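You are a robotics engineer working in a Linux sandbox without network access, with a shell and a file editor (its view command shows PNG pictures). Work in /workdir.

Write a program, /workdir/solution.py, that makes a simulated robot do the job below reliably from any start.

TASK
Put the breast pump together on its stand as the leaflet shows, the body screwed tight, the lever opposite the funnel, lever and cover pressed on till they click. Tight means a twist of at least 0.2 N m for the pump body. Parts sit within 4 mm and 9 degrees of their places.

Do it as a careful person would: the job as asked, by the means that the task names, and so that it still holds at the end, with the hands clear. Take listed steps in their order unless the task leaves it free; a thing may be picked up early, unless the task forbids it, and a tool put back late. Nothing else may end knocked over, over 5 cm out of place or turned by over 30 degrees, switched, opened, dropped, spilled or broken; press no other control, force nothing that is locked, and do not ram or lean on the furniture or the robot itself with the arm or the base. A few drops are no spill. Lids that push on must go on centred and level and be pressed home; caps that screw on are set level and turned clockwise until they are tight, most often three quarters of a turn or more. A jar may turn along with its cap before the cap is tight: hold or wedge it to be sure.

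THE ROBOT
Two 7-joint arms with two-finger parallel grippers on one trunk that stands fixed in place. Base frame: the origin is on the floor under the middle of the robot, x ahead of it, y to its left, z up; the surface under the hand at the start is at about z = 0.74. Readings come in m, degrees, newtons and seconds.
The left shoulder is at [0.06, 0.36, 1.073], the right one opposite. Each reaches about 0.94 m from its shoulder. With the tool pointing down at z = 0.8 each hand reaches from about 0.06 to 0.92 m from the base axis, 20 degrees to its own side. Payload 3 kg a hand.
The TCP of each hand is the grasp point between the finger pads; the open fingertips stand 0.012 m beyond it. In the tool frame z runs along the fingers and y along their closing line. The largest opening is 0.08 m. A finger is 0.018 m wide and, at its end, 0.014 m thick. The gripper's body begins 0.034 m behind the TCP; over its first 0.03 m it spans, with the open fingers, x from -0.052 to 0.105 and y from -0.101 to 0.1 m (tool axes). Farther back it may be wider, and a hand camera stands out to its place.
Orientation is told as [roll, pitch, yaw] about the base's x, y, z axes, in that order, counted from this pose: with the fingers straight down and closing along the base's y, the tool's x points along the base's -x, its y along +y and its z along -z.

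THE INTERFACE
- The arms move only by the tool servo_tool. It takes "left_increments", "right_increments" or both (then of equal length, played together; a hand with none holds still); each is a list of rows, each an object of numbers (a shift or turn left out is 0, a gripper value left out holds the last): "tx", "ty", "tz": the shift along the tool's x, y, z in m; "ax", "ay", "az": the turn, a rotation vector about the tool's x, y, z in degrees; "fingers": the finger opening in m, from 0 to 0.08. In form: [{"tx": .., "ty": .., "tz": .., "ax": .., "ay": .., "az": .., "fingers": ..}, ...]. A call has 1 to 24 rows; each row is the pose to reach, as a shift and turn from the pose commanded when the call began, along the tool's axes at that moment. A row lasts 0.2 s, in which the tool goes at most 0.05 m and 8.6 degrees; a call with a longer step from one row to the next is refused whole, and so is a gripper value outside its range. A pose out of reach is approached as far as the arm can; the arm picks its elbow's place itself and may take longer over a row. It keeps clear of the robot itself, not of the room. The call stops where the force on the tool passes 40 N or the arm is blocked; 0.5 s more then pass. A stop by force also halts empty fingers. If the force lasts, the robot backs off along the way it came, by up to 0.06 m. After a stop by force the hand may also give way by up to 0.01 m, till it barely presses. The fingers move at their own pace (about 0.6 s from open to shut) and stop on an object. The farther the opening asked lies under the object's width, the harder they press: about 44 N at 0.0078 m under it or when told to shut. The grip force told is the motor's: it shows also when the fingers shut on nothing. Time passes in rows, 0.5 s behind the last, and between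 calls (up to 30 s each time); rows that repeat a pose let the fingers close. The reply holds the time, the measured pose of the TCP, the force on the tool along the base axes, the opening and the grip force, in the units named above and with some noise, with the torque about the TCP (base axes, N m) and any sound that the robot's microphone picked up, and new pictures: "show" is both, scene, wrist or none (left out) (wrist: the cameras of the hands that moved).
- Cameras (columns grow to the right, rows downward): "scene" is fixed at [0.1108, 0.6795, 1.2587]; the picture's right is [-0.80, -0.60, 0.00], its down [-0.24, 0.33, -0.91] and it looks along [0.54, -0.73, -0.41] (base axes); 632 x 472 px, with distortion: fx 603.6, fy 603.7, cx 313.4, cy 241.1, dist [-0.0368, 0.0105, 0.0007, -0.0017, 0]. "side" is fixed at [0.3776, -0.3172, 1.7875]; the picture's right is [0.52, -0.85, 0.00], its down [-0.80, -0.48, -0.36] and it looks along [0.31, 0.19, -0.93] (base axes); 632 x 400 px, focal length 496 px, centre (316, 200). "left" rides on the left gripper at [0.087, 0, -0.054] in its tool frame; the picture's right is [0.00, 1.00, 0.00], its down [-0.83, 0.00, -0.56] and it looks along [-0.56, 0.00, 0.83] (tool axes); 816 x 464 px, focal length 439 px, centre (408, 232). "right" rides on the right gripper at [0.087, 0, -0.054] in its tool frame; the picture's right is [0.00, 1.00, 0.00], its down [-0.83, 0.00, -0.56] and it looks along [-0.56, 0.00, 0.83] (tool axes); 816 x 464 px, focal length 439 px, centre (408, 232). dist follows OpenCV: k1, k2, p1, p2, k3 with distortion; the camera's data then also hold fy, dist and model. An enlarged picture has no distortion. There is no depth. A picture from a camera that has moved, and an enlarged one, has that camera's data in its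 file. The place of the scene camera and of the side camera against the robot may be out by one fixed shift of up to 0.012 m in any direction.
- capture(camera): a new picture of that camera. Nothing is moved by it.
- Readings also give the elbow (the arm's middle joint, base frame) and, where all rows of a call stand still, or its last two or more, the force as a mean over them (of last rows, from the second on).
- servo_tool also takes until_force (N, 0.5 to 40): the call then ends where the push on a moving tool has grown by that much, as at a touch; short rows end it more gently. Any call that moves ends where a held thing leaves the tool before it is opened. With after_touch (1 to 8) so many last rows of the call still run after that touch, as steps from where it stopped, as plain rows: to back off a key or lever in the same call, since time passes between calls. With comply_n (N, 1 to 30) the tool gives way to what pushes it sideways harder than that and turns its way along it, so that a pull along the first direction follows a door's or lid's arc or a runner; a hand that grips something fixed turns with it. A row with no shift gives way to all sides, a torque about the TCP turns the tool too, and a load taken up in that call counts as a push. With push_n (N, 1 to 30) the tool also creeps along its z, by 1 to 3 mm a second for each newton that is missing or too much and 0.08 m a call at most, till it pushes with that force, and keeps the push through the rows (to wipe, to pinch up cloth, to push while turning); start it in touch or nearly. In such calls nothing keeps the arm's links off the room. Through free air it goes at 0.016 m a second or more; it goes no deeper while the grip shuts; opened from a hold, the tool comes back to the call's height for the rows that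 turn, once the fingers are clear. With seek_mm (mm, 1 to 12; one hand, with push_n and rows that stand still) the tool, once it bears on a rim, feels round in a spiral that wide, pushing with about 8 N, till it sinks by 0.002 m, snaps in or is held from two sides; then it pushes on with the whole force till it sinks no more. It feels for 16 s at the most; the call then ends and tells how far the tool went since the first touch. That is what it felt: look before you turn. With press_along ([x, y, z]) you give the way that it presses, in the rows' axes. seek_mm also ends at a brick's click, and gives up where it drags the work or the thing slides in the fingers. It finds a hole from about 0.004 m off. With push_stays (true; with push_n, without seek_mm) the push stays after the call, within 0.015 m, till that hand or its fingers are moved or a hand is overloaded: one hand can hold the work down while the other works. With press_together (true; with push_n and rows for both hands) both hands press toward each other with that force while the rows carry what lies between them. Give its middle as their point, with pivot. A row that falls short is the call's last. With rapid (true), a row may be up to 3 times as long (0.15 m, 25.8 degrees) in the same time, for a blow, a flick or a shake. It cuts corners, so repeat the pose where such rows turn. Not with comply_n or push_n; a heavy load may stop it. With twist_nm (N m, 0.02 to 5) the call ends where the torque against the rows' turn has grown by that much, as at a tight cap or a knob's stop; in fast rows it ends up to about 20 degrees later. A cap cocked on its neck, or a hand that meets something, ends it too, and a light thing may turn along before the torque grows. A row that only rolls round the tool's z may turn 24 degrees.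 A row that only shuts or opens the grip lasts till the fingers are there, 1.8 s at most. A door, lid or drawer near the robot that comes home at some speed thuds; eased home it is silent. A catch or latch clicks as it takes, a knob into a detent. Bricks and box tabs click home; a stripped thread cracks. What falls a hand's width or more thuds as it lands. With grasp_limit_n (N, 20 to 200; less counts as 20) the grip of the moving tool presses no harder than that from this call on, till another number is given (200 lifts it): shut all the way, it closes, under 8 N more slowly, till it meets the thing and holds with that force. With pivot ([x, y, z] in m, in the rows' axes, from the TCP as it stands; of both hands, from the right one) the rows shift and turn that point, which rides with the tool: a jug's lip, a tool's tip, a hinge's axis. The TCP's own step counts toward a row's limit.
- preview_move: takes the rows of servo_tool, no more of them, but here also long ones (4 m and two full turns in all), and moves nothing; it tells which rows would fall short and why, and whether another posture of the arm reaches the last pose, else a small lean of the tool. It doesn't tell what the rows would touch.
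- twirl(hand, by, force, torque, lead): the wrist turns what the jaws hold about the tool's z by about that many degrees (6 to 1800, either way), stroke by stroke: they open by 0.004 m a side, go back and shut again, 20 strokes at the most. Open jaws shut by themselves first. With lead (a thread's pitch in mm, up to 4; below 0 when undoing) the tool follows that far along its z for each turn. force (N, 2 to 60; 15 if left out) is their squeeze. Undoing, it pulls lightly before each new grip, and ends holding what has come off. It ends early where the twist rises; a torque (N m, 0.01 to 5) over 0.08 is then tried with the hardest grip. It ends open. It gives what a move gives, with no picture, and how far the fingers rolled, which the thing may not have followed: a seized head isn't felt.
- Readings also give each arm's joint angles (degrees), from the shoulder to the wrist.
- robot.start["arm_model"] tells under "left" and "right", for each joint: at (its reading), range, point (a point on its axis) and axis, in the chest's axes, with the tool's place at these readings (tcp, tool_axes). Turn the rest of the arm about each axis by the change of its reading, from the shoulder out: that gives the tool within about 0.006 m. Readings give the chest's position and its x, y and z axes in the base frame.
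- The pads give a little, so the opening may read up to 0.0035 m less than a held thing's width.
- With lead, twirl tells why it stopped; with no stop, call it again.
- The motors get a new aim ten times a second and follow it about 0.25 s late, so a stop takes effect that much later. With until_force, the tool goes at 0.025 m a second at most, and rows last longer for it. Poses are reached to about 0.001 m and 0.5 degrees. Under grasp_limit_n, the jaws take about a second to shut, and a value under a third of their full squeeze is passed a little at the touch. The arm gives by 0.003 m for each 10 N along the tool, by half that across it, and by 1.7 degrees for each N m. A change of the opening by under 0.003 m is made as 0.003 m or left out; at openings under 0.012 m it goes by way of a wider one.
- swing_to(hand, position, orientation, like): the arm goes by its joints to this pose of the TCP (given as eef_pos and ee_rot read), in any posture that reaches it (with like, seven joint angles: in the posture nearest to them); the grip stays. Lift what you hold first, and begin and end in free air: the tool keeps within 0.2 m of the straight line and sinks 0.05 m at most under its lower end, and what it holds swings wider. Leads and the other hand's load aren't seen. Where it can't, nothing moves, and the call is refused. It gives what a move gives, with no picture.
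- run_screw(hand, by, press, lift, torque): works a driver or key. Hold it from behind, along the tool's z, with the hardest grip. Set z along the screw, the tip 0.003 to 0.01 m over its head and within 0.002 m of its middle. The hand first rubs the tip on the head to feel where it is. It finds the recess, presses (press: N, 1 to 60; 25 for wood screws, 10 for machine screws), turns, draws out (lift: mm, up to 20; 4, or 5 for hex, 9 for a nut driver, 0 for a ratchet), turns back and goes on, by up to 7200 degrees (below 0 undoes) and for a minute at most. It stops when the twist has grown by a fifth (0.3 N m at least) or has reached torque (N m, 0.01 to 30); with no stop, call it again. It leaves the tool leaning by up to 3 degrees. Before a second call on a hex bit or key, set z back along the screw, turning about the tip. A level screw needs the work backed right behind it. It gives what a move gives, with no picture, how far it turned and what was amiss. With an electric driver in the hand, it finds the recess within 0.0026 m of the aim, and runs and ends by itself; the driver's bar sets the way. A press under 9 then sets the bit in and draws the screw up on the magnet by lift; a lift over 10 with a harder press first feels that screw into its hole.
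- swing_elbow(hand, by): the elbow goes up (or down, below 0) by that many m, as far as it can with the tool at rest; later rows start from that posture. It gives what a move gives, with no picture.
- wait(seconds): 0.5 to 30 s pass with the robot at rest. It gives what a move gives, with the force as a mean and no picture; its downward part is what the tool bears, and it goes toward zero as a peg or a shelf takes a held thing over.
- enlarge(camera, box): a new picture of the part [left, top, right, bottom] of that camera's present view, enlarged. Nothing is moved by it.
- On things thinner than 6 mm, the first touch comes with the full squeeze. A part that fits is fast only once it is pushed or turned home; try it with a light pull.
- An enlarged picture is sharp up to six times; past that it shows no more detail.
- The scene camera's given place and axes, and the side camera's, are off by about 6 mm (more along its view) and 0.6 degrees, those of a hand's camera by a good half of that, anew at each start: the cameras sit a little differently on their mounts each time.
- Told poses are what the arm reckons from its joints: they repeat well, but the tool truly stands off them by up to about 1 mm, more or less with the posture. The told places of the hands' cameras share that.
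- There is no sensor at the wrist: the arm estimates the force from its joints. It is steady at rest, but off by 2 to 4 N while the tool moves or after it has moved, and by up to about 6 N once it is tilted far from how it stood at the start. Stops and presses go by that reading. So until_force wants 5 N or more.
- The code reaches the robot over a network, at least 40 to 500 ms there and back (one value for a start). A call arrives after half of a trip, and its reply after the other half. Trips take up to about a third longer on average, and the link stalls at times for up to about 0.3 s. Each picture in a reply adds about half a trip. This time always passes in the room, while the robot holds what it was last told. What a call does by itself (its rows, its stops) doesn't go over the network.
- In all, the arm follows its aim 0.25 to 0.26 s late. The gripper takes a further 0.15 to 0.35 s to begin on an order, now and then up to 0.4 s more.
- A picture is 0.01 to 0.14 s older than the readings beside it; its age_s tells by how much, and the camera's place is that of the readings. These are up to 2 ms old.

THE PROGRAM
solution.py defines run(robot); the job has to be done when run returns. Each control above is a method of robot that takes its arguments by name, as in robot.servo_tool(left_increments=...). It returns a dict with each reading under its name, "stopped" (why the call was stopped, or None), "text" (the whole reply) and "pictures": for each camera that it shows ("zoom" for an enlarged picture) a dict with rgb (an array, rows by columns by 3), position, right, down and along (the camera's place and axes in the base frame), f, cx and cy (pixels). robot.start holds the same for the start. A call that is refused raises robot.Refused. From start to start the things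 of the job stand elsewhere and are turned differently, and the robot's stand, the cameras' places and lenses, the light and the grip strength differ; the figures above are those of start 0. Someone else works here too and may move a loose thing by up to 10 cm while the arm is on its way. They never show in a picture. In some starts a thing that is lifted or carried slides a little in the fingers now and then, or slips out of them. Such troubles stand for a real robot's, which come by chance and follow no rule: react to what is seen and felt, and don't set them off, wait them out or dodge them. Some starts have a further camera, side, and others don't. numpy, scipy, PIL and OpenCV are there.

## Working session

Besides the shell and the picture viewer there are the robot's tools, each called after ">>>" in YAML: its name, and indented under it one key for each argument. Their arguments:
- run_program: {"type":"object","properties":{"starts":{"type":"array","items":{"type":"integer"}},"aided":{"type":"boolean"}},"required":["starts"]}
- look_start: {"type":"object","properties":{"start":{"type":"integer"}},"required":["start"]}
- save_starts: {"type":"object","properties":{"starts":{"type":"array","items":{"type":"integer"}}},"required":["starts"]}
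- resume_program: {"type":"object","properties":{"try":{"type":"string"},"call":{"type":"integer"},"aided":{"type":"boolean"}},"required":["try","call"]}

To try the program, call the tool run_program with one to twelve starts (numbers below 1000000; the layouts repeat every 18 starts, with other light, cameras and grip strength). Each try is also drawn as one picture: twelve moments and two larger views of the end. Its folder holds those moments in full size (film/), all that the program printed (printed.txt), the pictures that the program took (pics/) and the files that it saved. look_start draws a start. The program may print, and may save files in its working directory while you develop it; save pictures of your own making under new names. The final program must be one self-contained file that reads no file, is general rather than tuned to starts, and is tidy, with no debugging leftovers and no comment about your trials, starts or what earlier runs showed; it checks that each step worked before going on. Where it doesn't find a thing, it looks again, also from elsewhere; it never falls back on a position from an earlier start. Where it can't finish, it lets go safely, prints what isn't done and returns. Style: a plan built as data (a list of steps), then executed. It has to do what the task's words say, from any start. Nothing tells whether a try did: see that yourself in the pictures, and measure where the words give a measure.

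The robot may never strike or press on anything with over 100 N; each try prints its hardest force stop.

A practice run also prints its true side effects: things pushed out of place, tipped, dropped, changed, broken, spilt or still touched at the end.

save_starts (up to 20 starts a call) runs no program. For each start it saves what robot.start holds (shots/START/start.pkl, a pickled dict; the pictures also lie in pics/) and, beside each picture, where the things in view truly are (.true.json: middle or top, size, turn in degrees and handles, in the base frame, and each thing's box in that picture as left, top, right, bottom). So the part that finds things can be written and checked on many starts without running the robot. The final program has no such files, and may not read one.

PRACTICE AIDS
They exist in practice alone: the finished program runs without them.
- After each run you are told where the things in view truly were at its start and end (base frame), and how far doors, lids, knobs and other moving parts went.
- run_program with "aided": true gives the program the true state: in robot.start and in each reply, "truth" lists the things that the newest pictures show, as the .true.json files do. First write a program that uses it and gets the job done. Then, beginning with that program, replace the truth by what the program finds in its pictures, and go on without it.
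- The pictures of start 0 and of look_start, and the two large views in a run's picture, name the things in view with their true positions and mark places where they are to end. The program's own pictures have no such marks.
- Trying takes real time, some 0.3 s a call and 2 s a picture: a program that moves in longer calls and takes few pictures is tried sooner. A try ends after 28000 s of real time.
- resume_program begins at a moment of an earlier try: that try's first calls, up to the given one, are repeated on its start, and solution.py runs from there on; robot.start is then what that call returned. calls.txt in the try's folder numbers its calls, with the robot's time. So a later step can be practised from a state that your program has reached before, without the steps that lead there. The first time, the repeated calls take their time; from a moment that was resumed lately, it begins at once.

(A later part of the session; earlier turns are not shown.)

```bash
cd /workdir && ls && wc -l src/*.py && cat src/i_job.py
```

```text
dev
pics
runs
shots
solution.py
src
start0
tmp
   327 src/a_geometry.py
    58 src/b_shapes.py
   181 src/c_fit.py
   181 src/d_find.py
   224 src/e_arm.py
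   183 src/f_hand.py
   244 src/g_scene.py
   210 src/h_fetch.py
   475 src/i_job.py
    50 src/z_plan.py
  2133 total
# ------------------------------------------------------------------ putting the parts together

def above(height):
    return frame(height * MM * Z)


@dataclass
class Seat:
    """Where a part belongs on another, in mm.

    The part travels `depth` once the two overlap, and is let go `short` of its place. Fingertips that are
    `span` apart can press on its face at the height `top`. In its place it can lean by `play` degrees.
    """
    onto: str
    place: np.ndarray
    depth: float
    top: float
    span: float = 0
    short: float = 0
    thread: float = 0
    play: float = 3.2
    clicks: bool = False
    keyed: bool = False
    slanted: bool = False


SEATS = {
    "bottle": Seat("stand", above(12), 34, 94, span=20),
    "valve": Seat("bottle", above(82), 12, 24),
    "body": Seat("bottle", above(81), 25, 80, span=26, short=6, thread=7, play=5.5),
    "diaphragm": Seat("body", above(64), 16, 24, span=26),
    "stem": Seat("diaphragm", above(4.3), 20, 45.7),
    "lever": Seat("body", above(70), 43, 22.8, span=20, clicks=True, keyed=True),
    "funnel": Seat("body", PORT @ above(-18), 18, 59, span=40, play=6.5, slanted=True),
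    "cushion": Seat("funnel", above(14), 45, 44, span=36, short=7, slanted=True),
    "cover": Seat("funnel", above(53), 6, 24, clicks=True, slanted=True),
}
SAG = frame(np.array([1.3, 0, 19.1]) * MM) @ turn(Y, 5.5) @ above(-18)  # the funnel's play in the port
FLANKS = np.array([-95, 95])
PITCH = 3
SIDE_RUN_UP = 0.135
LIGHT_PUSH, FIRM_PUSH, TIGHT = 6, 32, 0.6


def crowding(hand, postures, worker_joints):
    """The cost of the postures' nearness to the other arm."""
    return 6 * np.exp(-hand.arm.gaps(postures, hand.other.cloud(worker_joints)) / 0.012)


class Assembly(Handling):
    def __init__(self, robot):
        self.fitter = None
        super().__init__(robot)

    def set_out(self, name):
        """Sets the stand where both hands can work on it."""
        if name not in self.things:
            raise Setback(f"the {name} isn't found")
        part = self.things[name]
        goal = self.free_spot(part)
        log("spot", goal[:3, 3], part.centre)
        if norm((goal - part.pose)[:3, 3]) > 5 * MM or part.pose[2, 2] < 0.99:
            hand, tool, joints = self.fetch(name, goal @ SPINS, self.hands)
            self.lay_down(hand, tool, joints)
            self.inspect(hand, part)
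        if part.pose[2, 2] < 0.99:
            raise Setback(f"the {name} isn't upright")
        part.pose = frame(np.r_[part.centre[:2], TABLE])
        self.pump.append(name)

    # -------------------------------------------------------------- measuring at the pump

    def column(self, but=None):
        """What stands upright in the stand, from the top down and put back at its known height; or else the stand."""
        for thing in self.built(1)[::-1]:
            thing.pose = frame((TABLE + SEATS["bottle"].place[2, 3] - self.things["bottle"].pose[2, 3]) * Z) @ thing.pose
        names = [name for name in self.pump[:0:-1] if name != but and not SEATS[name].slanted]
        return [self.things[name] for name in names or ["stand"]]

    def hanging(self, but=None):
        """The funnel with what is on it. It has play of its own."""
        return [self.things[name] for name in self.pump[:0:-1] if name != but and SEATS[name].slanted]

    def goal(self, name, out=0):
        return self.things[SEATS[name].onto].pose @ SEATS[name].place @ above(out)

    def home(self, name):
        """Where a part comes to rest once it is let go."""
        return self.goal(name) @ (SAG if name == "funnel" else above(SEATS[name].thread * (name not in self.pump)))

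    def offset(self, name, place):
        """How far a part is above a place and beside it, in mm, and by how many degrees it is askew."""
        pose = inv(place) @ self.things[name].pose
        askew = norm(difference(np.eye(4), pose)[1]) if SEATS[name].keyed else angle(pose[:3, 2], Z)
        return np.array([pose[2, 3] / MM, norm(pose[:2, 3]) / MM, askew])

    def within(self, name, out, beside, askew):
        return (np.abs(self.offset(name, self.home(name))) < (out, beside, askew)).all()

    def assume_home(self, name):
        part, home = self.things[name], self.home(name)
        part.pose = frame(home[:3, 3], (turn_onto(part.pose[:3, 2], home[:3, 2]) @ part.pose)[:3, :3])

    def locate_pump(self, views, but=None):
        """Fits the pump, as a whole, to the views. Returns its parts."""
        whole = self.hanging(but) + self.column(but)
        foot = whole[-1].pose
        spins = [turn(Z, spin, foot[:3, 3]) @ upright(foot) @ inv(foot) for spin in (OUTWARD if len(whole) > 2 else [0])]
        found = refit(whole, IN_STAND, views, self.things.values(), nudges(4 * MM) + spins[:5], 0.66)
        if found < 0.42:
            found = refit(whole, IN_STAND, views, self.things.values(), nudges(10 * MM) + spins[5:], 0.55)
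        _S["found"] = [found]  # dev
        if found < 0.33:
            log("lost", found, shot(views, whole, self))
            raise Setback("the pump isn't where it was")
        return whole

    def glance(self, hand):
        """Finds the pump again from above, after the body has been turned."""
        if self.offset("body", self.goal("body"))[0] < 0:
            self.assume_home("body")
        column = self.column()
        views = self.close_views([hand], np.vstack([thing.points for thing in column]))
        was = column[0].pose  # dev
        self.locate_pump(views)
        log("glance", _S.get("found"), (column[0].pose - was)[:3, 3] * 1000, difference(was, column[0].pose)[1], self.offset("body", self.goal("body")), shot(views, column, self))

    def measure(self, hands, focus):
        """Fits the first hand's load and the pump to close views from the hands."""
        part, points = hands[0].load, np.vstack([thing.points for thing in self.column() + self.hanging()])
        views = self.close_views(hands, np.vstack([part.points, points[norm(points - focus) < 0.07]]))
        top, hold = self.column()[0], hands[0].hold  # dev
        was = top.pose  # dev
        self.check_load(hands[0], views)
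        fit([([part], LOOSE), (self.locate_pump(views), IN_STAND)], views, self.things.values(), 2 * MM, rounds=2)
        log("measure", _S["found"], "pump", (top.pose - was)[:3, 3] * 1000, difference(was, top.pose)[1], angle(self.column()[-1].pose[:3, 2], Z), "hold", (inv(hands[0].tool) @ part.pose - hold)[:3, 3] * 1000, shot(views, [part] + self.column() + self.hanging(), self))
        hands[0].take_on(part)

    def locate_on_pump(self, name, views):
        """Fits the pump, and then a part at its seat, to the views. Returns the support for the part."""
        part, others = self.things[name], self.things.values()
        self.assume_home(name)
        self.locate_pump(views, but=name)
        groups = [([part], ON_SEAT), (self.column(name), IN_STAND)]
        if hanging := self.hanging(name):
            funnel = hanging[-1].pose
            sags = [turn_onto(funnel[:3, 2], place[:3, 2], funnel[:3, 3]) for place in (self.home("funnel"), self.goal("funnel"))]
            found = refit(hanging, ON_SEAT, views, others, [np.eye(4)] + sags)
            _S["found"] += [found, self.offset("funnel", self.home("funnel"))]  # dev
            groups.append((hanging, ON_SEAT))
        self.assume_home(name)
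        astray = nudges(2.5 * MM) + [above(out) for out in (4, -4, 9)]
        astray += [turn(Z, spin) for spin in ([] if part.shape.round else OUTWARD[1:])]
        astray += [above(tilt / 2) @ turn(axis, tilt, part.shape.centre) for tilt in (14, 28) for axis in (X, Y, -X, -Y)]
        found = refit([part], ON_SEAT, views, others, part.pose @ np.array(astray) @ inv(part.pose), 0.66)
        fit(groups, views, others, 2 * MM, rounds=2)
        return found

    def review(self, name, hand):
        """Measures how a part sits on the pump. While that looks odd, the other hand looks from further sides."""
        part, views = self.things[name], []
        self.assume_home(name)
        points = part.points
        shown = np.vstack([points, self.things[SEATS[name].onto].points])
        for _ in range(3):
            views = self.close_views(self.onlookers(hand, points, hand.joints[None], views), shown) + views[1:]
            found = self.locate_on_pump(name, views)
            log("review", name, found, _S["found"], self.offset(name, self.home(name)), share_of(["table", "white"], part, views[0], colour_labels(views[0])), shot(views, [part] + self.column() + self.hanging(), self))
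            if found > 0.5 and self.within(name, 4, 2.8, 6.5):
                break
        tru(self, name, SEATS[name].onto)  # dev
        pale = part.shape.colour != "white" and share_of(["table", "white"], part, views[0], colour_labels(views[0])) > 0.85
        if found < 0.3 or pale:
            raise self.lost(part, "isn't on the pump")

    def onlookers(self, hand, points, postures, earlier_views=()):
        hand.busy = True
        return [hand] + [hand.other] * self.watch(hand.other, points, postures, earlier_views)

    # -------------------------------------------------------------- fitting a part

    def insert(self, name):
        """Puts a part in its place. One that isn't seen on the table may be at its seat already."""
        self.things.setdefault(name, Thing(SHAPES[name], self.home(name)))
        seat, hands = SEATS[name], [self.fitter] if SEATS[name].slanted else self.hands
        if self.holder() or not self.within(name, 14, 7, 20):
            hand = self.put_in(name, hands)
        else:
            hand, tool, joints = self.pressing(name, hands)
            self.travel(hand, backed(tool, HOVER), joints, 0.08)
        for presses in range(4):
            self.review(name, hand)
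            if self.is_home(name, presses):
                self.pump.append(name)
                self.clicks = 0
                return
            if self.within(name, *((14, 7, 20) if presses < 2 else (5, 5, 11))):
                self.press(name, hand, FIRM_PUSH if seat.clicks else LIGHT_PUSH + 2)
            else:
                hand = self.put_in(name, hands)
        raise Setback(f"the {name} doesn't sit right")

    def is_home(self, name, presses):
        seat = SEATS[name]
        if seat.clicks:
            return self.clicks or (presses > 1 and self.within(name, 1.2, 2.5, 7))
        return self.within(name, *((3.3, 4, 7.5) if presses > 1 else (3 if seat.thread else 2.3, 2.8, seat.play)))

    def put_in(self, name, hands):
        """Fetches a part, lines it up with its seat, puts it in and lets go. Returns the hand that did it."""
        part, seat = self.things[name], SEATS[name]
        try:
            hand, tool, joints = self.fetch(name, self.goal(name, seat.short) @ SPINS[:1 if seat.keyed else None], hands)
        except Unreachable:
            if self.within(name, 25, 15, 45):
                del self.things[name]
            elif self.fitter and norm(part.centre - self.things["stand"].centre) < 0.16:
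                self.make_room(part)
            raise
        axis = self.goal(name)[:3, 2]
        line = np.array([frame((out - seat.short) * MM * axis) @ tool for out in (seat.depth + 18, 0, seat.depth + 50)])
        postures = hand.arm.solve(line, joints)[0]
        self.travel(hand, line[2], postures[2])
        if seat.slanted:
            self.back_up(hand, postures)
        hands = [hand] if seat.slanted else self.onlookers(hand, carry(self.goal(name, seat.depth / 2), part.shape.points), postures)
        hand.move(line[0])
        self.line_up(name, hands)

        def remaining():
            return self.offset(name, self.goal(name, seat.short))[0] * MM

        axis, unloaded, self.clicks = self.goal(name)[:3, 2], hand.force, 0
        hand.slide(frame(-remaining() * axis) @ hand.aim, 4 * MM, until_force=15)
        if not self.clicks:
            force, beyond = (FIRM_PUSH, 8 * MM) if seat.clicks else (LIGHT_PUSH, 3 * MM)
            self.push(hand, -axis, force, unloaded, remaining() + beyond)
        log("pushed", self.clicks, self.offset(name, self.goal(name, seat.short)))
        if not self.clicks:
            hand.slide(hand.tool, 3 * MM)
            self.measure(hands, part.centre)
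            log("seen", self.offset(name, self.goal(name, seat.short)))
            if remaining() > 6 * MM:
                hand.slide(frame((seat.depth + 10) * MM * axis) @ hand.aim, 5 * MM)
                raise Setback(f"the {name} caught on its way in")
        hand.let_go()
        if seat.slanted:
            self.unbrace(hand.other)
        return hand

    def line_up(self, name, hands):
        """Brings the held part before its seat, till the pictures show it in line."""
        part, hand, out = self.things[name], hands[0], SEATS[name].depth + 7
        for lap in range(5):
            self.measure(hands, self.goal(name, out)[:3, 3])
            goal = self.goal(name, out)
            if not SEATS[name].keyed:
                goal = frame(goal[:3, 3], (turn_onto(part.pose[:3, 2], goal[:3, 2]) @ part.pose)[:3, :3])
            log("line up", difference(part.pose, goal)[0] * 1000, difference(part.pose, goal)[1])
            settled = lap and close_to(part.pose, goal, 1.5, 2)
            if not close_to(part.pose, goal, 30, 15):
                break
            hand.move(goal @ inv(part.pose) @ hand.aim, 6 * MM)
            if settled:
                return
        raise Setback(f"the {name} can't be lined up")

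    def pressing(self, name, hands):
        """The hand, pose and posture before it that best put the fingertips just over a part."""
        seat, part = SEATS[name], self.things[name]
        proud = carry(inv(self.home(name)), part.points)[:, 2].max() / MM
        tools = self.home(name) @ SPINS @ grip_pose(max(proud, seat.top) + 4, 0, 0, 12)
        choices = []
        for hand in hands:
            joints, costs = self.appraise(hand, tools, seat.span * MM, np.zeros(len(tools)), self.cloud(part), 0)
            choices += zip(costs + np.abs(joints - hand.joints).max(1) / 100, itertools.repeat(hand), tools, joints)
        cost, *best = cheapest(choices)
        if not np.isfinite(cost):
            raise Setback(f"the {name} can't be reached")
        return best

    def press(self, name, hand, force):
        """Presses a part home with the fingertips."""
        seat, (hand, tool, joints) = SEATS[name], self.pressing(name, [hand])
        self.travel(hand, backed(tool, 0.04), joints, seat.span * MM)
        if seat.slanted:
            self.back_up(hand, hand.arm.solve(tool[None], joints)[0])
        unloaded = hand.force
        hand.slide(tool, 5 * MM, until_force=15)
        self.push(hand, tool[:3, 2], force, unloaded, 0.022)
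        hand.draw_back(HOVER)
        if seat.slanted:
            self.unbrace(hand.other)

    # -------------------------------------------------------------- holding the bottle and turning the body

    def side_holds(self, hand, bearings, cloud):
        """Poses that hold the bottle from the side, pointing along the bearings; their postures and costs."""
        waist = frame(spot(self.things["bottle"].pose, 60 * MM * Z))
        tools = np.array([waist @ grip_pose(0, around, -63, 8) for around in bearings])
        joints, costs = self.appraise(hand, tools, 0.07, np.zeros(len(tools)), cloud, 5 * MM, SIDE_RUN_UP)
        return tools, hand.arm.solve(tools, joints)[0], costs

    def brace(self, hand, bearings, worker_joints):
        bearings, asides = np.array([(around + aside, aside) for around in bearings for aside in range(-18, 19, 6)]).T
        tools, joints, costs = self.side_holds(hand, bearings, self.cloud(*self.built()))
        costs += (asides / 15) ** 2 + crowding(hand, joints, worker_joints)
        cost, tool, joints = cheapest(zip(costs, tools, joints))
        log("brace", hand.name, bearings[np.argmin(costs)], asides[np.argmin(costs)], cost, hand.arm.gaps(joints[None], hand.other.cloud(worker_joints)) * 1000)
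        if not np.isfinite(cost):
            raise Setback("there is no room to hold the bottle")
        hand.other.busy = True
        self.travel(hand, *hand.arm.behind(tool, joints, SIDE_RUN_UP), 0.07)
        self.close_on(hand, tool, 0.053, SHAPES["bottle"])
        hand.busy = True

    def back_up(self, hand, postures):
        """Has the other hand hold the bottle, with a finger behind it, while this one works on the port."""
        self.brace(hand.other, self.port_bearing() + FLANKS, postures)

    def unbrace(self, hand):
        hand.let_go(SIDE_RUN_UP, 0.071)

    def make_room(self, part):
        """Slides the pump away from a part that lies under it."""
        self.travel(self.fitter, self.rest(self.fitter))
        self.back_up(self.fitter, self.fitter.joints)
        holder, cloud = self.fitter.other, self.cloud(*self.built())
        points, obstacles = np.vstack([thing.points for thing in self.built()]), cKDTree(cloud)
        shifts = np.array([frame(0.06 * spin[:3, 0]) for spin in SPINS[::2]])
        costs = [-100 * norm((carry(shift, points) - part.centre)[:, :2]).min()
                 if obstacles.query(carry(shift, points))[0].min() > 6 * MM else np.inf for shift in shifts]
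        costs = self.appraise(holder, shifts @ holder.aim, 0.07, costs, cloud, 5 * MM, SIDE_RUN_UP)[1]
        cost, shift = cheapest(zip(costs, shifts))
        log("shift", cost, shift[:3, 3])
        if np.isfinite(cost):
            holder.move(shift @ holder.aim, 5 * MM)
            for thing in self.built():
                thing.pose = shift @ thing.pose
        self.unbrace(holder)

    def grip_ring(self, hand, way, arounds=(0, 180)):
        """Takes the body from above, so that the wrist has the most room to turn that way: 1 is clockwise."""
        body = self.things["body"]
        if hand.load:
            hand.let_go(0.05)
        grasps = np.array([grip_pose(66, around, 0, 3.5) for around in arounds])
        joints, costs = hand.arm.solve(body.pose @ grasps)
        k = np.argmax(np.where(np.isfinite(costs), hand.arm.roll_room(joints, way), -1))
        self.travel(hand, backed(body.pose @ grasps[k], 0.05), joints[k], 0.064)
        self.glance(hand)
        self.close_on(hand, upright(body.pose @ above(66)) @ above(-66) @ grasps[k], 0.05, body.shape)
        hand.take_on(body)

    def stroke(self, hand, degrees, press=False, step=12, **options):
        """Rolls the hand clockwise; with press, it leans on the thread and follows it down."""
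        rolls = np.linspace(0, degrees, int(abs(degrees) / step) + 2)
        sinks = (2 + rolls * PITCH / 360) * press
        return hand.servo([above(-sink) @ hand.aim @ turn(Z, roll) for roll, sink in zip(rolls, sinks)], **options)

    def turn_body(self, hand, degrees, press=False):
        way = np.sign(degrees)
        while degrees * way > 3:
            if not hand.load or hand.arm.roll_room(hand.joints, way) < min(abs(degrees), 100):
                self.grip_ring(hand, way)
            part = way * np.clip(hand.arm.roll_room(hand.joints, way), 3, abs(degrees))
            self.stroke(hand, part, press)
            log("stroke", part, hand.force, hand.torque, hand.joints)
            degrees -= part

    def port_bearing(self):
        return bearing(self.things["body"].pose[:3, 0])

    def screw(self, name):
        """Runs the body down its thread, then holds the bottle and tightens it."""
        body, choices = self.things[name], []
        for holder in self.hands:
            holding, costs = self.side_holds(holder, AROUND, self.cloud(*self.built()))[1:]
            starts = np.array([frame(body.pose[:3, 3]) @ grip_pose(66, around + 225, 0, 3.5) for around in AROUND])
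            joints, awkward = holder.other.arm.solve(starts)
            costs += awkward + np.maximum(70 - holder.other.arm.roll_room(joints, 1), 0) / 10
            choices += [(costs[k] + crowding(holder, holding[[k]], joints[k])[0], holder, around)
                        for k, around in enumerate(AROUND)]
        cost, holder, around = cheapest(choices)
        hand, least = holder.other, max(self.offset(name, self.goal(name))[0] - 0.5, 0) * 360 / PITCH
        log("screw", cost, holder.name, around, least)
        self.travel(holder, self.rest(holder))
        self.turn_body(hand, least + (self.port_bearing() - least - around - 45) % 360, press=True)
        self.grip_ring(hand, 1, [180])
        self.brace(holder, [around], hand.joints)
        self.tighten(hand, holder)
        self.unbrace(holder)
        hand.let_go(0.05)
        self.review(name, hand)
        if not self.within(name, 2.5, 3.5, 5):
            raise Setback(f"the {name} hasn't gone down its thread")

    def tighten(self, hand, holder):
        """Turns till the twist has stopped three strokes in a row. To go back, the bottle is let turn along."""
        start, stops = hand.aim, 0
        for _ in range(40):
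            room = min(90 - difference(start, hand.aim)[1][2], hand.arm.roll_room(hand.joints, 1))
            if room < 15:
                holder.open(0.062)
                hand.slide(start)
                holder.grip(0.053, SHAPES["bottle"])
                continue
            stops = stops + 1 if self.stroke(hand, room, step=3, twist_nm=TIGHT) else 0
            log("tighten", stops, difference(start, hand.tool)[1], hand.torque, holder.torque)
            if stops == 3:
                return
        raise Setback("the body doesn't get tight")

    def face(self, name):
        """Turns the pump in its stand so that one hand can work on the port while the other holds the bottle."""
        body, choices = self.things[name], []
        cloud = self.cloud(*(thing for part, thing in self.things.items() if part not in (*FIXTURES, "cushion", "cover")))
        for hand in self.hands:
            holding, costs = self.side_holds(hand.other, AROUND, cloud)[1:]
            far = sum(not np.isfinite(self.taking(hand, part, grasps_of(part).seating)[1].min())
                      for part, seat in SEATS.items() if seat.slanted and part in self.things)
            for k, side in itertools.product(np.flatnonzero(np.isfinite(costs)), FLANKS):
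                port = frame(body.pose[:3, 3]) @ turn(Z, AROUND[k] + side) @ PORT
                tools = np.array([port @ grip_pose(50, around, 0, 0) for around in AROUND[::3]])
                joints, awkward = hand.arm.solve(tools)
                drawn, more = hand.arm.solve(backed(tools, 0.1), joints)
                cost = costs[k] + np.sort(awkward + more)[1] / 2 + 3 * far
                cost += crowding(hand.other, holding[[k]], np.vstack([joints, drawn]))[0]
                choices.append((cost, hand, AROUND[k] + side))
                _S.setdefault("face", []).append((cost, hand.name, wrap(AROUND[k] + side), side, costs[k], np.sort(awkward + more)[1] / 2, far))  # dev
        cost, self.fitter, around = cheapest(choices)
        log("face", cost, self.fitter.name, around, self.port_bearing())
        hand = min(self.hands, key=lambda hand: norm(hand.tool[:3, 3] - body.centre))
        self.travel(hand.other, self.rest(hand.other))
        self.turn_body(hand, wrap(self.port_bearing() - around))
        if hand.load:
            hand.let_go()
            self.glance(hand)

    def straighten(self, name):
        """Presses on the pump from above if the work on the port has left it leaning in its stand."""
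        if angle(self.things["bottle"].pose[:3, 2], Z) > 1.8:
            hand = self.pressing("lever", self.hands)[0]
            self.press("lever", hand, LIGHT_PUSH + 6)
            self.review(name, hand)

    # -------------------------------------------------------------- after a setback, and at the end

    def step_back(self):
        """Lets go of the pump and draws both hands back. A part that is carried stays in its hand."""
        for hand in sorted(self.hands, key=lambda hand: hand.load is not None):
            hand.slide(hand.tool, 5 * MM)
            if hand.girth and (hand.load is None or hand.load in self.built()):
                hand.let_go(0.12, 0.07)
            else:
                hand.draw_back(0.06)

    def get_ready(self, setbacks):
        """After a setback, finds everything anew; but a part that is still in the hand first gets another try."""
        for hand in self.hands:
            hand.busy = False
        if setbacks:
            self.step_back()
        if not self.things or (setbacks and not (self.holder() and setbacks % 2)):
            if self.holder():
                self.put_aside(self.holder())
            self.survey()

    def clear_away(self):
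        if self.holder():
            self.put_aside(self.holder())
        for hand in self.hands:
            self.travel(hand, self.rest(hand))
```

```bash
cd /workdir && cat src/h_fetch.py src/z_plan.py
```

```text
# ------------------------------------------------------------------ getting a part into the right hand

def runs(costs):
    """For each grasp, the least cost among those that differ from it only by the turn round the band."""
    return np.repeat(costs.reshape(-1, len(SPINS)).min(1), len(SPINS))


def cheapest(choices):
    return min(choices, key=lambda choice: choice[0], default=[np.inf])


class Handling(Bench):
    def holder(self):
        return next((hand for hand in self.hands if hand.load), None)

    def taking(self, hand, name, wanted=0):
        """What it costs, for each grasp that has a finite cost in `wanted`, to take a part from where it lies."""
        part, grasps = self.things[name], grasps_of(name)
        tools = part.pose @ grasps.poses
        slant, roll = angle(tools[:, :3, 2], -Z), np.abs(90 - angle(tools[:, :3, 1], Z))
        costs = np.where((slant < 62) & (roll < 40), (slant / 35) ** 2 + (roll / 20) ** 2, np.inf)
        costs += grasps.costs + np.where(np.isfinite(wanted), 0, np.inf) + 6 * hand.unseen(part.shape, grasps.poses) ** 2
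        return self.appraise(hand, tools, opened(grasps.widths), costs, self.cloud(part))

    def setting(self, hand, name, goals):
        """What it costs, for each grasp, to set a part in its place. Several goals differ only by their spin."""
        grasps, cloud = grasps_of(name), self.cloud(self.things[name])
        costs = self.appraise(hand, goals[0] @ grasps.poses, eased(grasps.widths), grasps.seating, cloud, 0)[1]
        return (runs(costs) if len(goals) > 1 else costs) + grasps.costs

    def bringing(self, hand, goals, costs=0):
        """The least cost of putting the load at one of the goals, the tool's pose there and the posture before it."""
        tools = goals @ inv(hand.hold)
        joints, costs = self.appraise(hand, tools, eased(hand.girth), costs + np.zeros(len(tools)), self.cloud(), -3 * MM)
        return cheapest(zip(costs + np.abs(joints - hand.joints).max(1) / 300, tools, joints))

    def fetch(self, name, goals, hands):
        """Gets a part into one of the hands so that it can be set at a goal. Returns that hand, its pose and posture."""
        grasps = grasps_of(name)
        for _ in range(8):
            setting = {hand: self.setting(hand, name, goals) if hand in hands else grasps.costs + np.inf
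                       for hand in self.hands}
            hand = self.holder() or self.pick(name, setting)
            if hand:
                held = hand.hold @ grasps.poses[np.isfinite(setting[hand])]
                cost, tool, joints = self.bringing(hand, goals)
                if np.isfinite(cost) and ((norm(held[:, :3, 3]) < 0.015) & (angle(held[:, :3, 2], Z) < 25)).any():
                    return hand, tool, joints
                if not self.hand_over(hand, name, setting[hand.other]):
                    self.put_aside(hand)
        raise Setback(f"no good hold on the {name} was found")

    def pick(self, name, setting):
        """Picks a part up: to set it in its place, else to pass it on, else to lay it somewhere handier."""
        part, grasps, choices = self.things[name], grasps_of(name), []
        for hand in self.hands:
            joints, costs = self.taking(hand, name, setting[hand])
            k = np.argmin(costs + setting[hand])
            choices.append((costs[k] + setting[hand][k], hand, k, joints[k]))
        for hand in self.hands if cheapest(choices)[0] > 12 else ():
            joints, costs = self.taking(hand, name)
            order = np.argsort(costs)[:np.isfinite(costs).sum()]
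            choices += [(20 + costs[k], hand, k, joints[k]) for k in order[:1]]
            for k in order[grasps.poses[order, 2, 2] > -0.6][:120]:
                taken = self.alongside(name, grasps.poses[k], grasps.widths[k], setting[hand.other]).min()
                choices.append((4 + costs[k] + taken, hand, k, joints[k]))
        cost, hand, k, joints = cheapest(choices)
        log("fetch", name, hand.name, cost, grasps.widths[k], grasps.poses[k][:3, 3] * 1000, grasps.poses[k][:3, 2], [s.min() for s in setting.values()])
        if not np.isfinite(cost):
            raise Unreachable(f"the {name} can't be reached")
        self.travel(hand, backed(part.pose @ grasps.poses[k], HOVER), joints, opened(grasps.widths[k]))
        if not self.inspect(hand, part):
            return None
        self.close_on(hand, part.pose @ grasps.poses[k], grasps.widths[k], part.shape)
        hand.take_on(part)
        up = Z if part.points[:, 2].min() < TABLE + 0.08 else part.pose[:3, 2]
        hand.move(frame(0.012 * up) @ hand.aim, 6 * MM)
        hand.move(hand.arm.toward(hand.aim, hand.joints, 0.05 * up)[0], 0.02)
        self.check_load(hand, self.close_views([hand], part.points))
        return hand

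    def close_on(self, hand, tool, width, shape):
        hand.move(backed(tool, 0.04), opening=opened(width))
        stopped = hand.slide(tool, 5 * MM, until_force=14)
        if stopped and not close_to(hand.tool, tool, 3, 3):
            raise Setback(f"the {hand.name} hand met something on its way to a part")
        hand.grip(width, shape)
        log("grip", hand.width * 1000, width * 1000, difference(tool, hand.tool)[0] * 1000, _S["last"][hand.name + "_grasp_force"])
        if not (0.3 if shape.soft else 0.6) * width - 2 * MM < hand.width < width + 9 * MM:
            hand.open(opened(width))
            raise Setback(f"the {hand.name} hand didn't get hold of a part")

    def check_load(self, hand, views):
        """Measures how the load sits in the fingers."""
        part, tool = hand.load, hand.tool
        slips = [np.eye(4)] + [turn(tool[:3, 1], tilt, tool[:3, 3]) for tilt in (-12, 12, -25, 25, -45, 45)]
        slips += [frame(sign * 6 * MM * tool[:3, k]) for k in (0, 2) for sign in (-1, 1)]
        slips += [turn(tool[:3, k], tilt, tool[:3, 3]) for k in (0, 2) for tilt in (-15, 15)]
        found = refit([part], LOOSE, views, self.things.values(), slips)
        log("in hand", found, difference(hand.hold, inv(hand.tool) @ part.pose)[0] * 1000, difference(hand.hold, inv(hand.tool) @ part.pose)[1], shot(views, [part], self))
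        if found < 0.33:
            raise Setback("the part in the hand can't be made out")
        hand.take_on(part)

    def alongside(self, name, held, width, costs):
        """Adds to the grasps' costs how near they bring the gripper to one that holds the part already."""
        grasps, costs = grasps_of(name), np.where(costs < costs.min() + 3, costs, np.inf)
        holder = thinned(np.vstack([thing.points for thing in gripper(held, width)]), 7 * MM)
        for back in (0, 0.03):
            live = np.isfinite(costs)
            room = finger_room(backed(grasps.poses[live], back), opened(grasps.widths[live]), holder).min(0)
            costs[live] += np.where(room > 6 * MM, 6 * np.exp(-np.abs(room) / 0.008), np.inf)
        return costs

    def meeting(self, giver, grasp):
        """Where the giver holds its load out so that the other hand can take it by the grasp."""
        taker, held = giver.other, inv(giver.hold)
        across = unit(held[:3, 2] - grasp[:3, 2])
        shared = unit(np.cross(across, np.cross(held[:3, 2] + grasp[:3, 2] + 0.01 * held[:3, 0], across)))
        local = inv(frame(giver.load.shape.centre, np.c_[np.cross(across, shared), across, shared]))
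        level = frame(rotation=np.c_[giver.side * X, -giver.side * Y, -Z])
        turns = np.array([turn(Z, yaw) @ turn(X, roll) @ turn(Y, pitch) @ level @ local
                          for yaw, roll, pitch in box((-30, 0, 30), (-25, 0, 25), (-50, -25, 0, 20))])
        obstacles = cKDTree(self.cloud())
        spots = [spot_ for spot_ in box((0.44, 0.53, 0.62), (-0.18, -0.09, 0, 0.09, 0.18), (0.9, 0.97, 1.08))
                 if obstacles.query(spot_)[0] > 0.11]
        poses = np.concatenate([frame(spot_) @ turns for spot_ in spots])
        tools = poses @ held, poses @ grasp
        (giving, one), (taking, two) = giver.arm.solve(tools[0]), taker.arm.solve(tools[1])
        costs = one + two + taker.arm.solve(backed(tools[1], HOVER), taking)[1] / 4 + 8 * poses[:, 2, 3]
        for k in np.argsort(costs)[:min(600, np.isfinite(costs).sum())]:
            if (giver.arm.gaps(giving[[k]], taker.cloud(taking[k])) > 0.04
                    and self.clearances(giver, giving[[k]], obstacles) > 0.045
                    and self.clearances(taker, taking[[k]], obstacles) > 0.045):
                log("meeting", costs[k], poses[k][:3, 3], giving[k], taking[k])
                return tools[0][k], giving[k], taking[k]
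        return None

    def hand_over(self, giver, name, setting):
        """Passes the load to the other hand, if that can then set it in its place. Tells whether it did."""
        taker, part, grasps = giver.other, giver.load, grasps_of(name)
        costs = self.alongside(name, inv(giver.hold), giver.girth, setting)
        cost, grasp, width = cheapest(zip(costs, grasps.poses, grasps.widths))
        log("hand over", cost, grasp[:3, 0])
        meeting = np.isfinite(cost) and self.meeting(giver, grasp)
        if not meeting:
            return False
        tool, giving, taking = meeting
        self.travel(giver, tool, giving)
        giver.busy = True
        self.travel(taker, backed(part.pose @ grasp, HOVER), taking, opened(width))
        self.check_load(giver, self.close_views([giver, taker], part.points))
        self.close_on(taker, part.pose @ grasp, width, part.shape)
        giver.open(opened(giver.girth))
        taker.take_on(part)
        giver.draw_back(HOVER)
        self.check_load(taker, self.close_views([taker, giver], part.points))
        return True

    def free_spot(self, part):
        """A place on the table that both arms reach well, with room round it."""
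        spots = np.vstack([part.centre[:2], np.mgrid[0.38:0.76:0.01, -0.26:0.27:0.01].reshape(2, -1).T])
        free = cKDTree(self.cloud(part)[:, :2]).query(spots)[0]
        inland = ndimage.map_coordinates(self.table_top, ((spots - CORNER) / CELL).T[::-1], order=0)
        reach = np.max([norm(spots - hand.arm.points[0, :2]) for hand in self.hands], axis=0)
        merit = (np.minimum(free, 0.15) + 0.3 * np.minimum(inland, 0.15) - 1.5 * norm(spots - (0.55, 0)) ** 2
                 - 3 * np.maximum(reach - 0.73, 0) - (np.minimum(free, inland) < part.shape.radius + 0.015))
        merit[0] += 0.025
        return frame(np.r_[spots[np.argmax(merit)], TABLE])

    def lay_down(self, hand, tool, joints):
        """Lowers the load till the table bears it, and lets go."""
        part = hand.load
        self.travel(hand, frame(0.07 * Z) @ tool, joints)
        unloaded = hand.force
        hand.move(frame(0.025 * Z) @ tool, 0.015)
        hand.slide(tool, 4 * MM, until_force=14)
        self.push(hand, -Z, 5, unloaded, hand.tool[2, 3] - tool[2, 3] + 3 * MM)
        hand.let_go()
        part.pose = frame((TABLE - part.points[:, 2].min()) * Z) @ part.pose

    def put_aside(self, hand):
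        """Lays the load on a free spot: upright if it can, else in another rest, else as it hangs."""
        shape, spot_ = hand.load.shape, self.free_spot(hand.load)
        hanging = frame(rotation=FINGERS_DOWN) @ hand.hold
        hanging = frame(-np.r_[spot(hanging, shape.centre)[:2], carry(hanging, shape.points)[:, 2].min()]) @ hanging
        rests = [(12, hanging)] + [(3 * (rest[2, 2] < 0.999), rest @ spin) for rest in shape.rests
                                   for spin in (SPINS if shape.round and abs(rest[2, 2]) < 0.999 else SPINS[:1])]
        goals = np.concatenate([spot_ @ SPINS[::4] @ rest for _, rest in rests])
        slant = angle((goals @ inv(hand.hold))[:, :3, 2], -Z)
        costs = np.repeat([cost for cost, _ in rests], len(SPINS[::4])) + np.where(slant < 65, (slant / 35) ** 2, np.inf)
        cost, tool, joints = self.bringing(hand, goals, costs)
        log("aside", cost, spot_[:3, 3])
        if not np.isfinite(cost):
            raise Setback("there is no room to put a part down")
        self.lay_down(hand, tool, joints)

    def push(self, hand, direction, force, unloaded, farthest):
        """Leans along a direction till the arm bears that force or something clicks."""
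        start, clicks = hand.tool[:3, 3], self.clicks
        for _ in range(25):
            missing, gone = force - (unloaded - hand.force) @ direction, (hand.tool[:3, 3] - start) @ direction
            log("push", force - missing, gone * 1000, "give", (hand.aim - hand.tool)[:3, 3] @ direction * 1000, hand.force - unloaded, hand.width * 1000)
            if missing < 2 or gone > farthest or self.clicks > clicks:
                break
            goal = frame(min(0.33 * missing, 3) * MM * direction) @ hand.aim
            if hand.servo(straight(hand.aim, goal, 2 * MM) + [goal] * 2):
                break


PLAN = [
    (Assembly.set_out, "stand"),
    (Assembly.insert, "bottle"),
    (Assembly.insert, "valve"),
    (Assembly.insert, "body"),
    (Assembly.screw, "body"),
    (Assembly.face, "body"),
    (Assembly.insert, "diaphragm"),
    (Assembly.insert, "stem"),
    (Assembly.insert, "lever"),
    (Assembly.insert, "funnel"),
    (Assembly.insert, "cushion"),
    (Assembly.insert, "cover"),
    (Assembly.straighten, "cover"),
]
ATTEMPTS = 8


def carry_out(job, plan):
    """Works through the plan, going back to any part that has come off again. Returns the steps left undone."""
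    done, setbacks, attempts = 0, 0, [0] * len(plan)
    done = _S["done"]  # dev
    while done < len(plan) and attempts[done] < ATTEMPTS:
        attempts[done] += 1
        try:
            job.get_ready(setbacks)
            done = next((k for k in range(done) if plan[k][1] not in job.pump), done)
            action, name = plan[done]
            _S["done"] = done  # dev
            log("STEP", action.__name__, name, setbacks)
            action(job, name)
            done, setbacks = done + 1, 0
        except Setback as setback:
            log("SETBACK", setback)
            print(f"Setback: {setback}")
            setbacks += 1
    return plan[done:]


def run(robot):
    job = Assembly(robot)
    undone = carry_out(job, PLAN)
    with suppress(Setback):
        if undone:
            job.step_back()
        job.clear_away()
    if undone:
        print("Not done:", ", ".join(f"{action.__name__} {name}" for action, name in undone))
    else:
        print("The pump is put together.")
```

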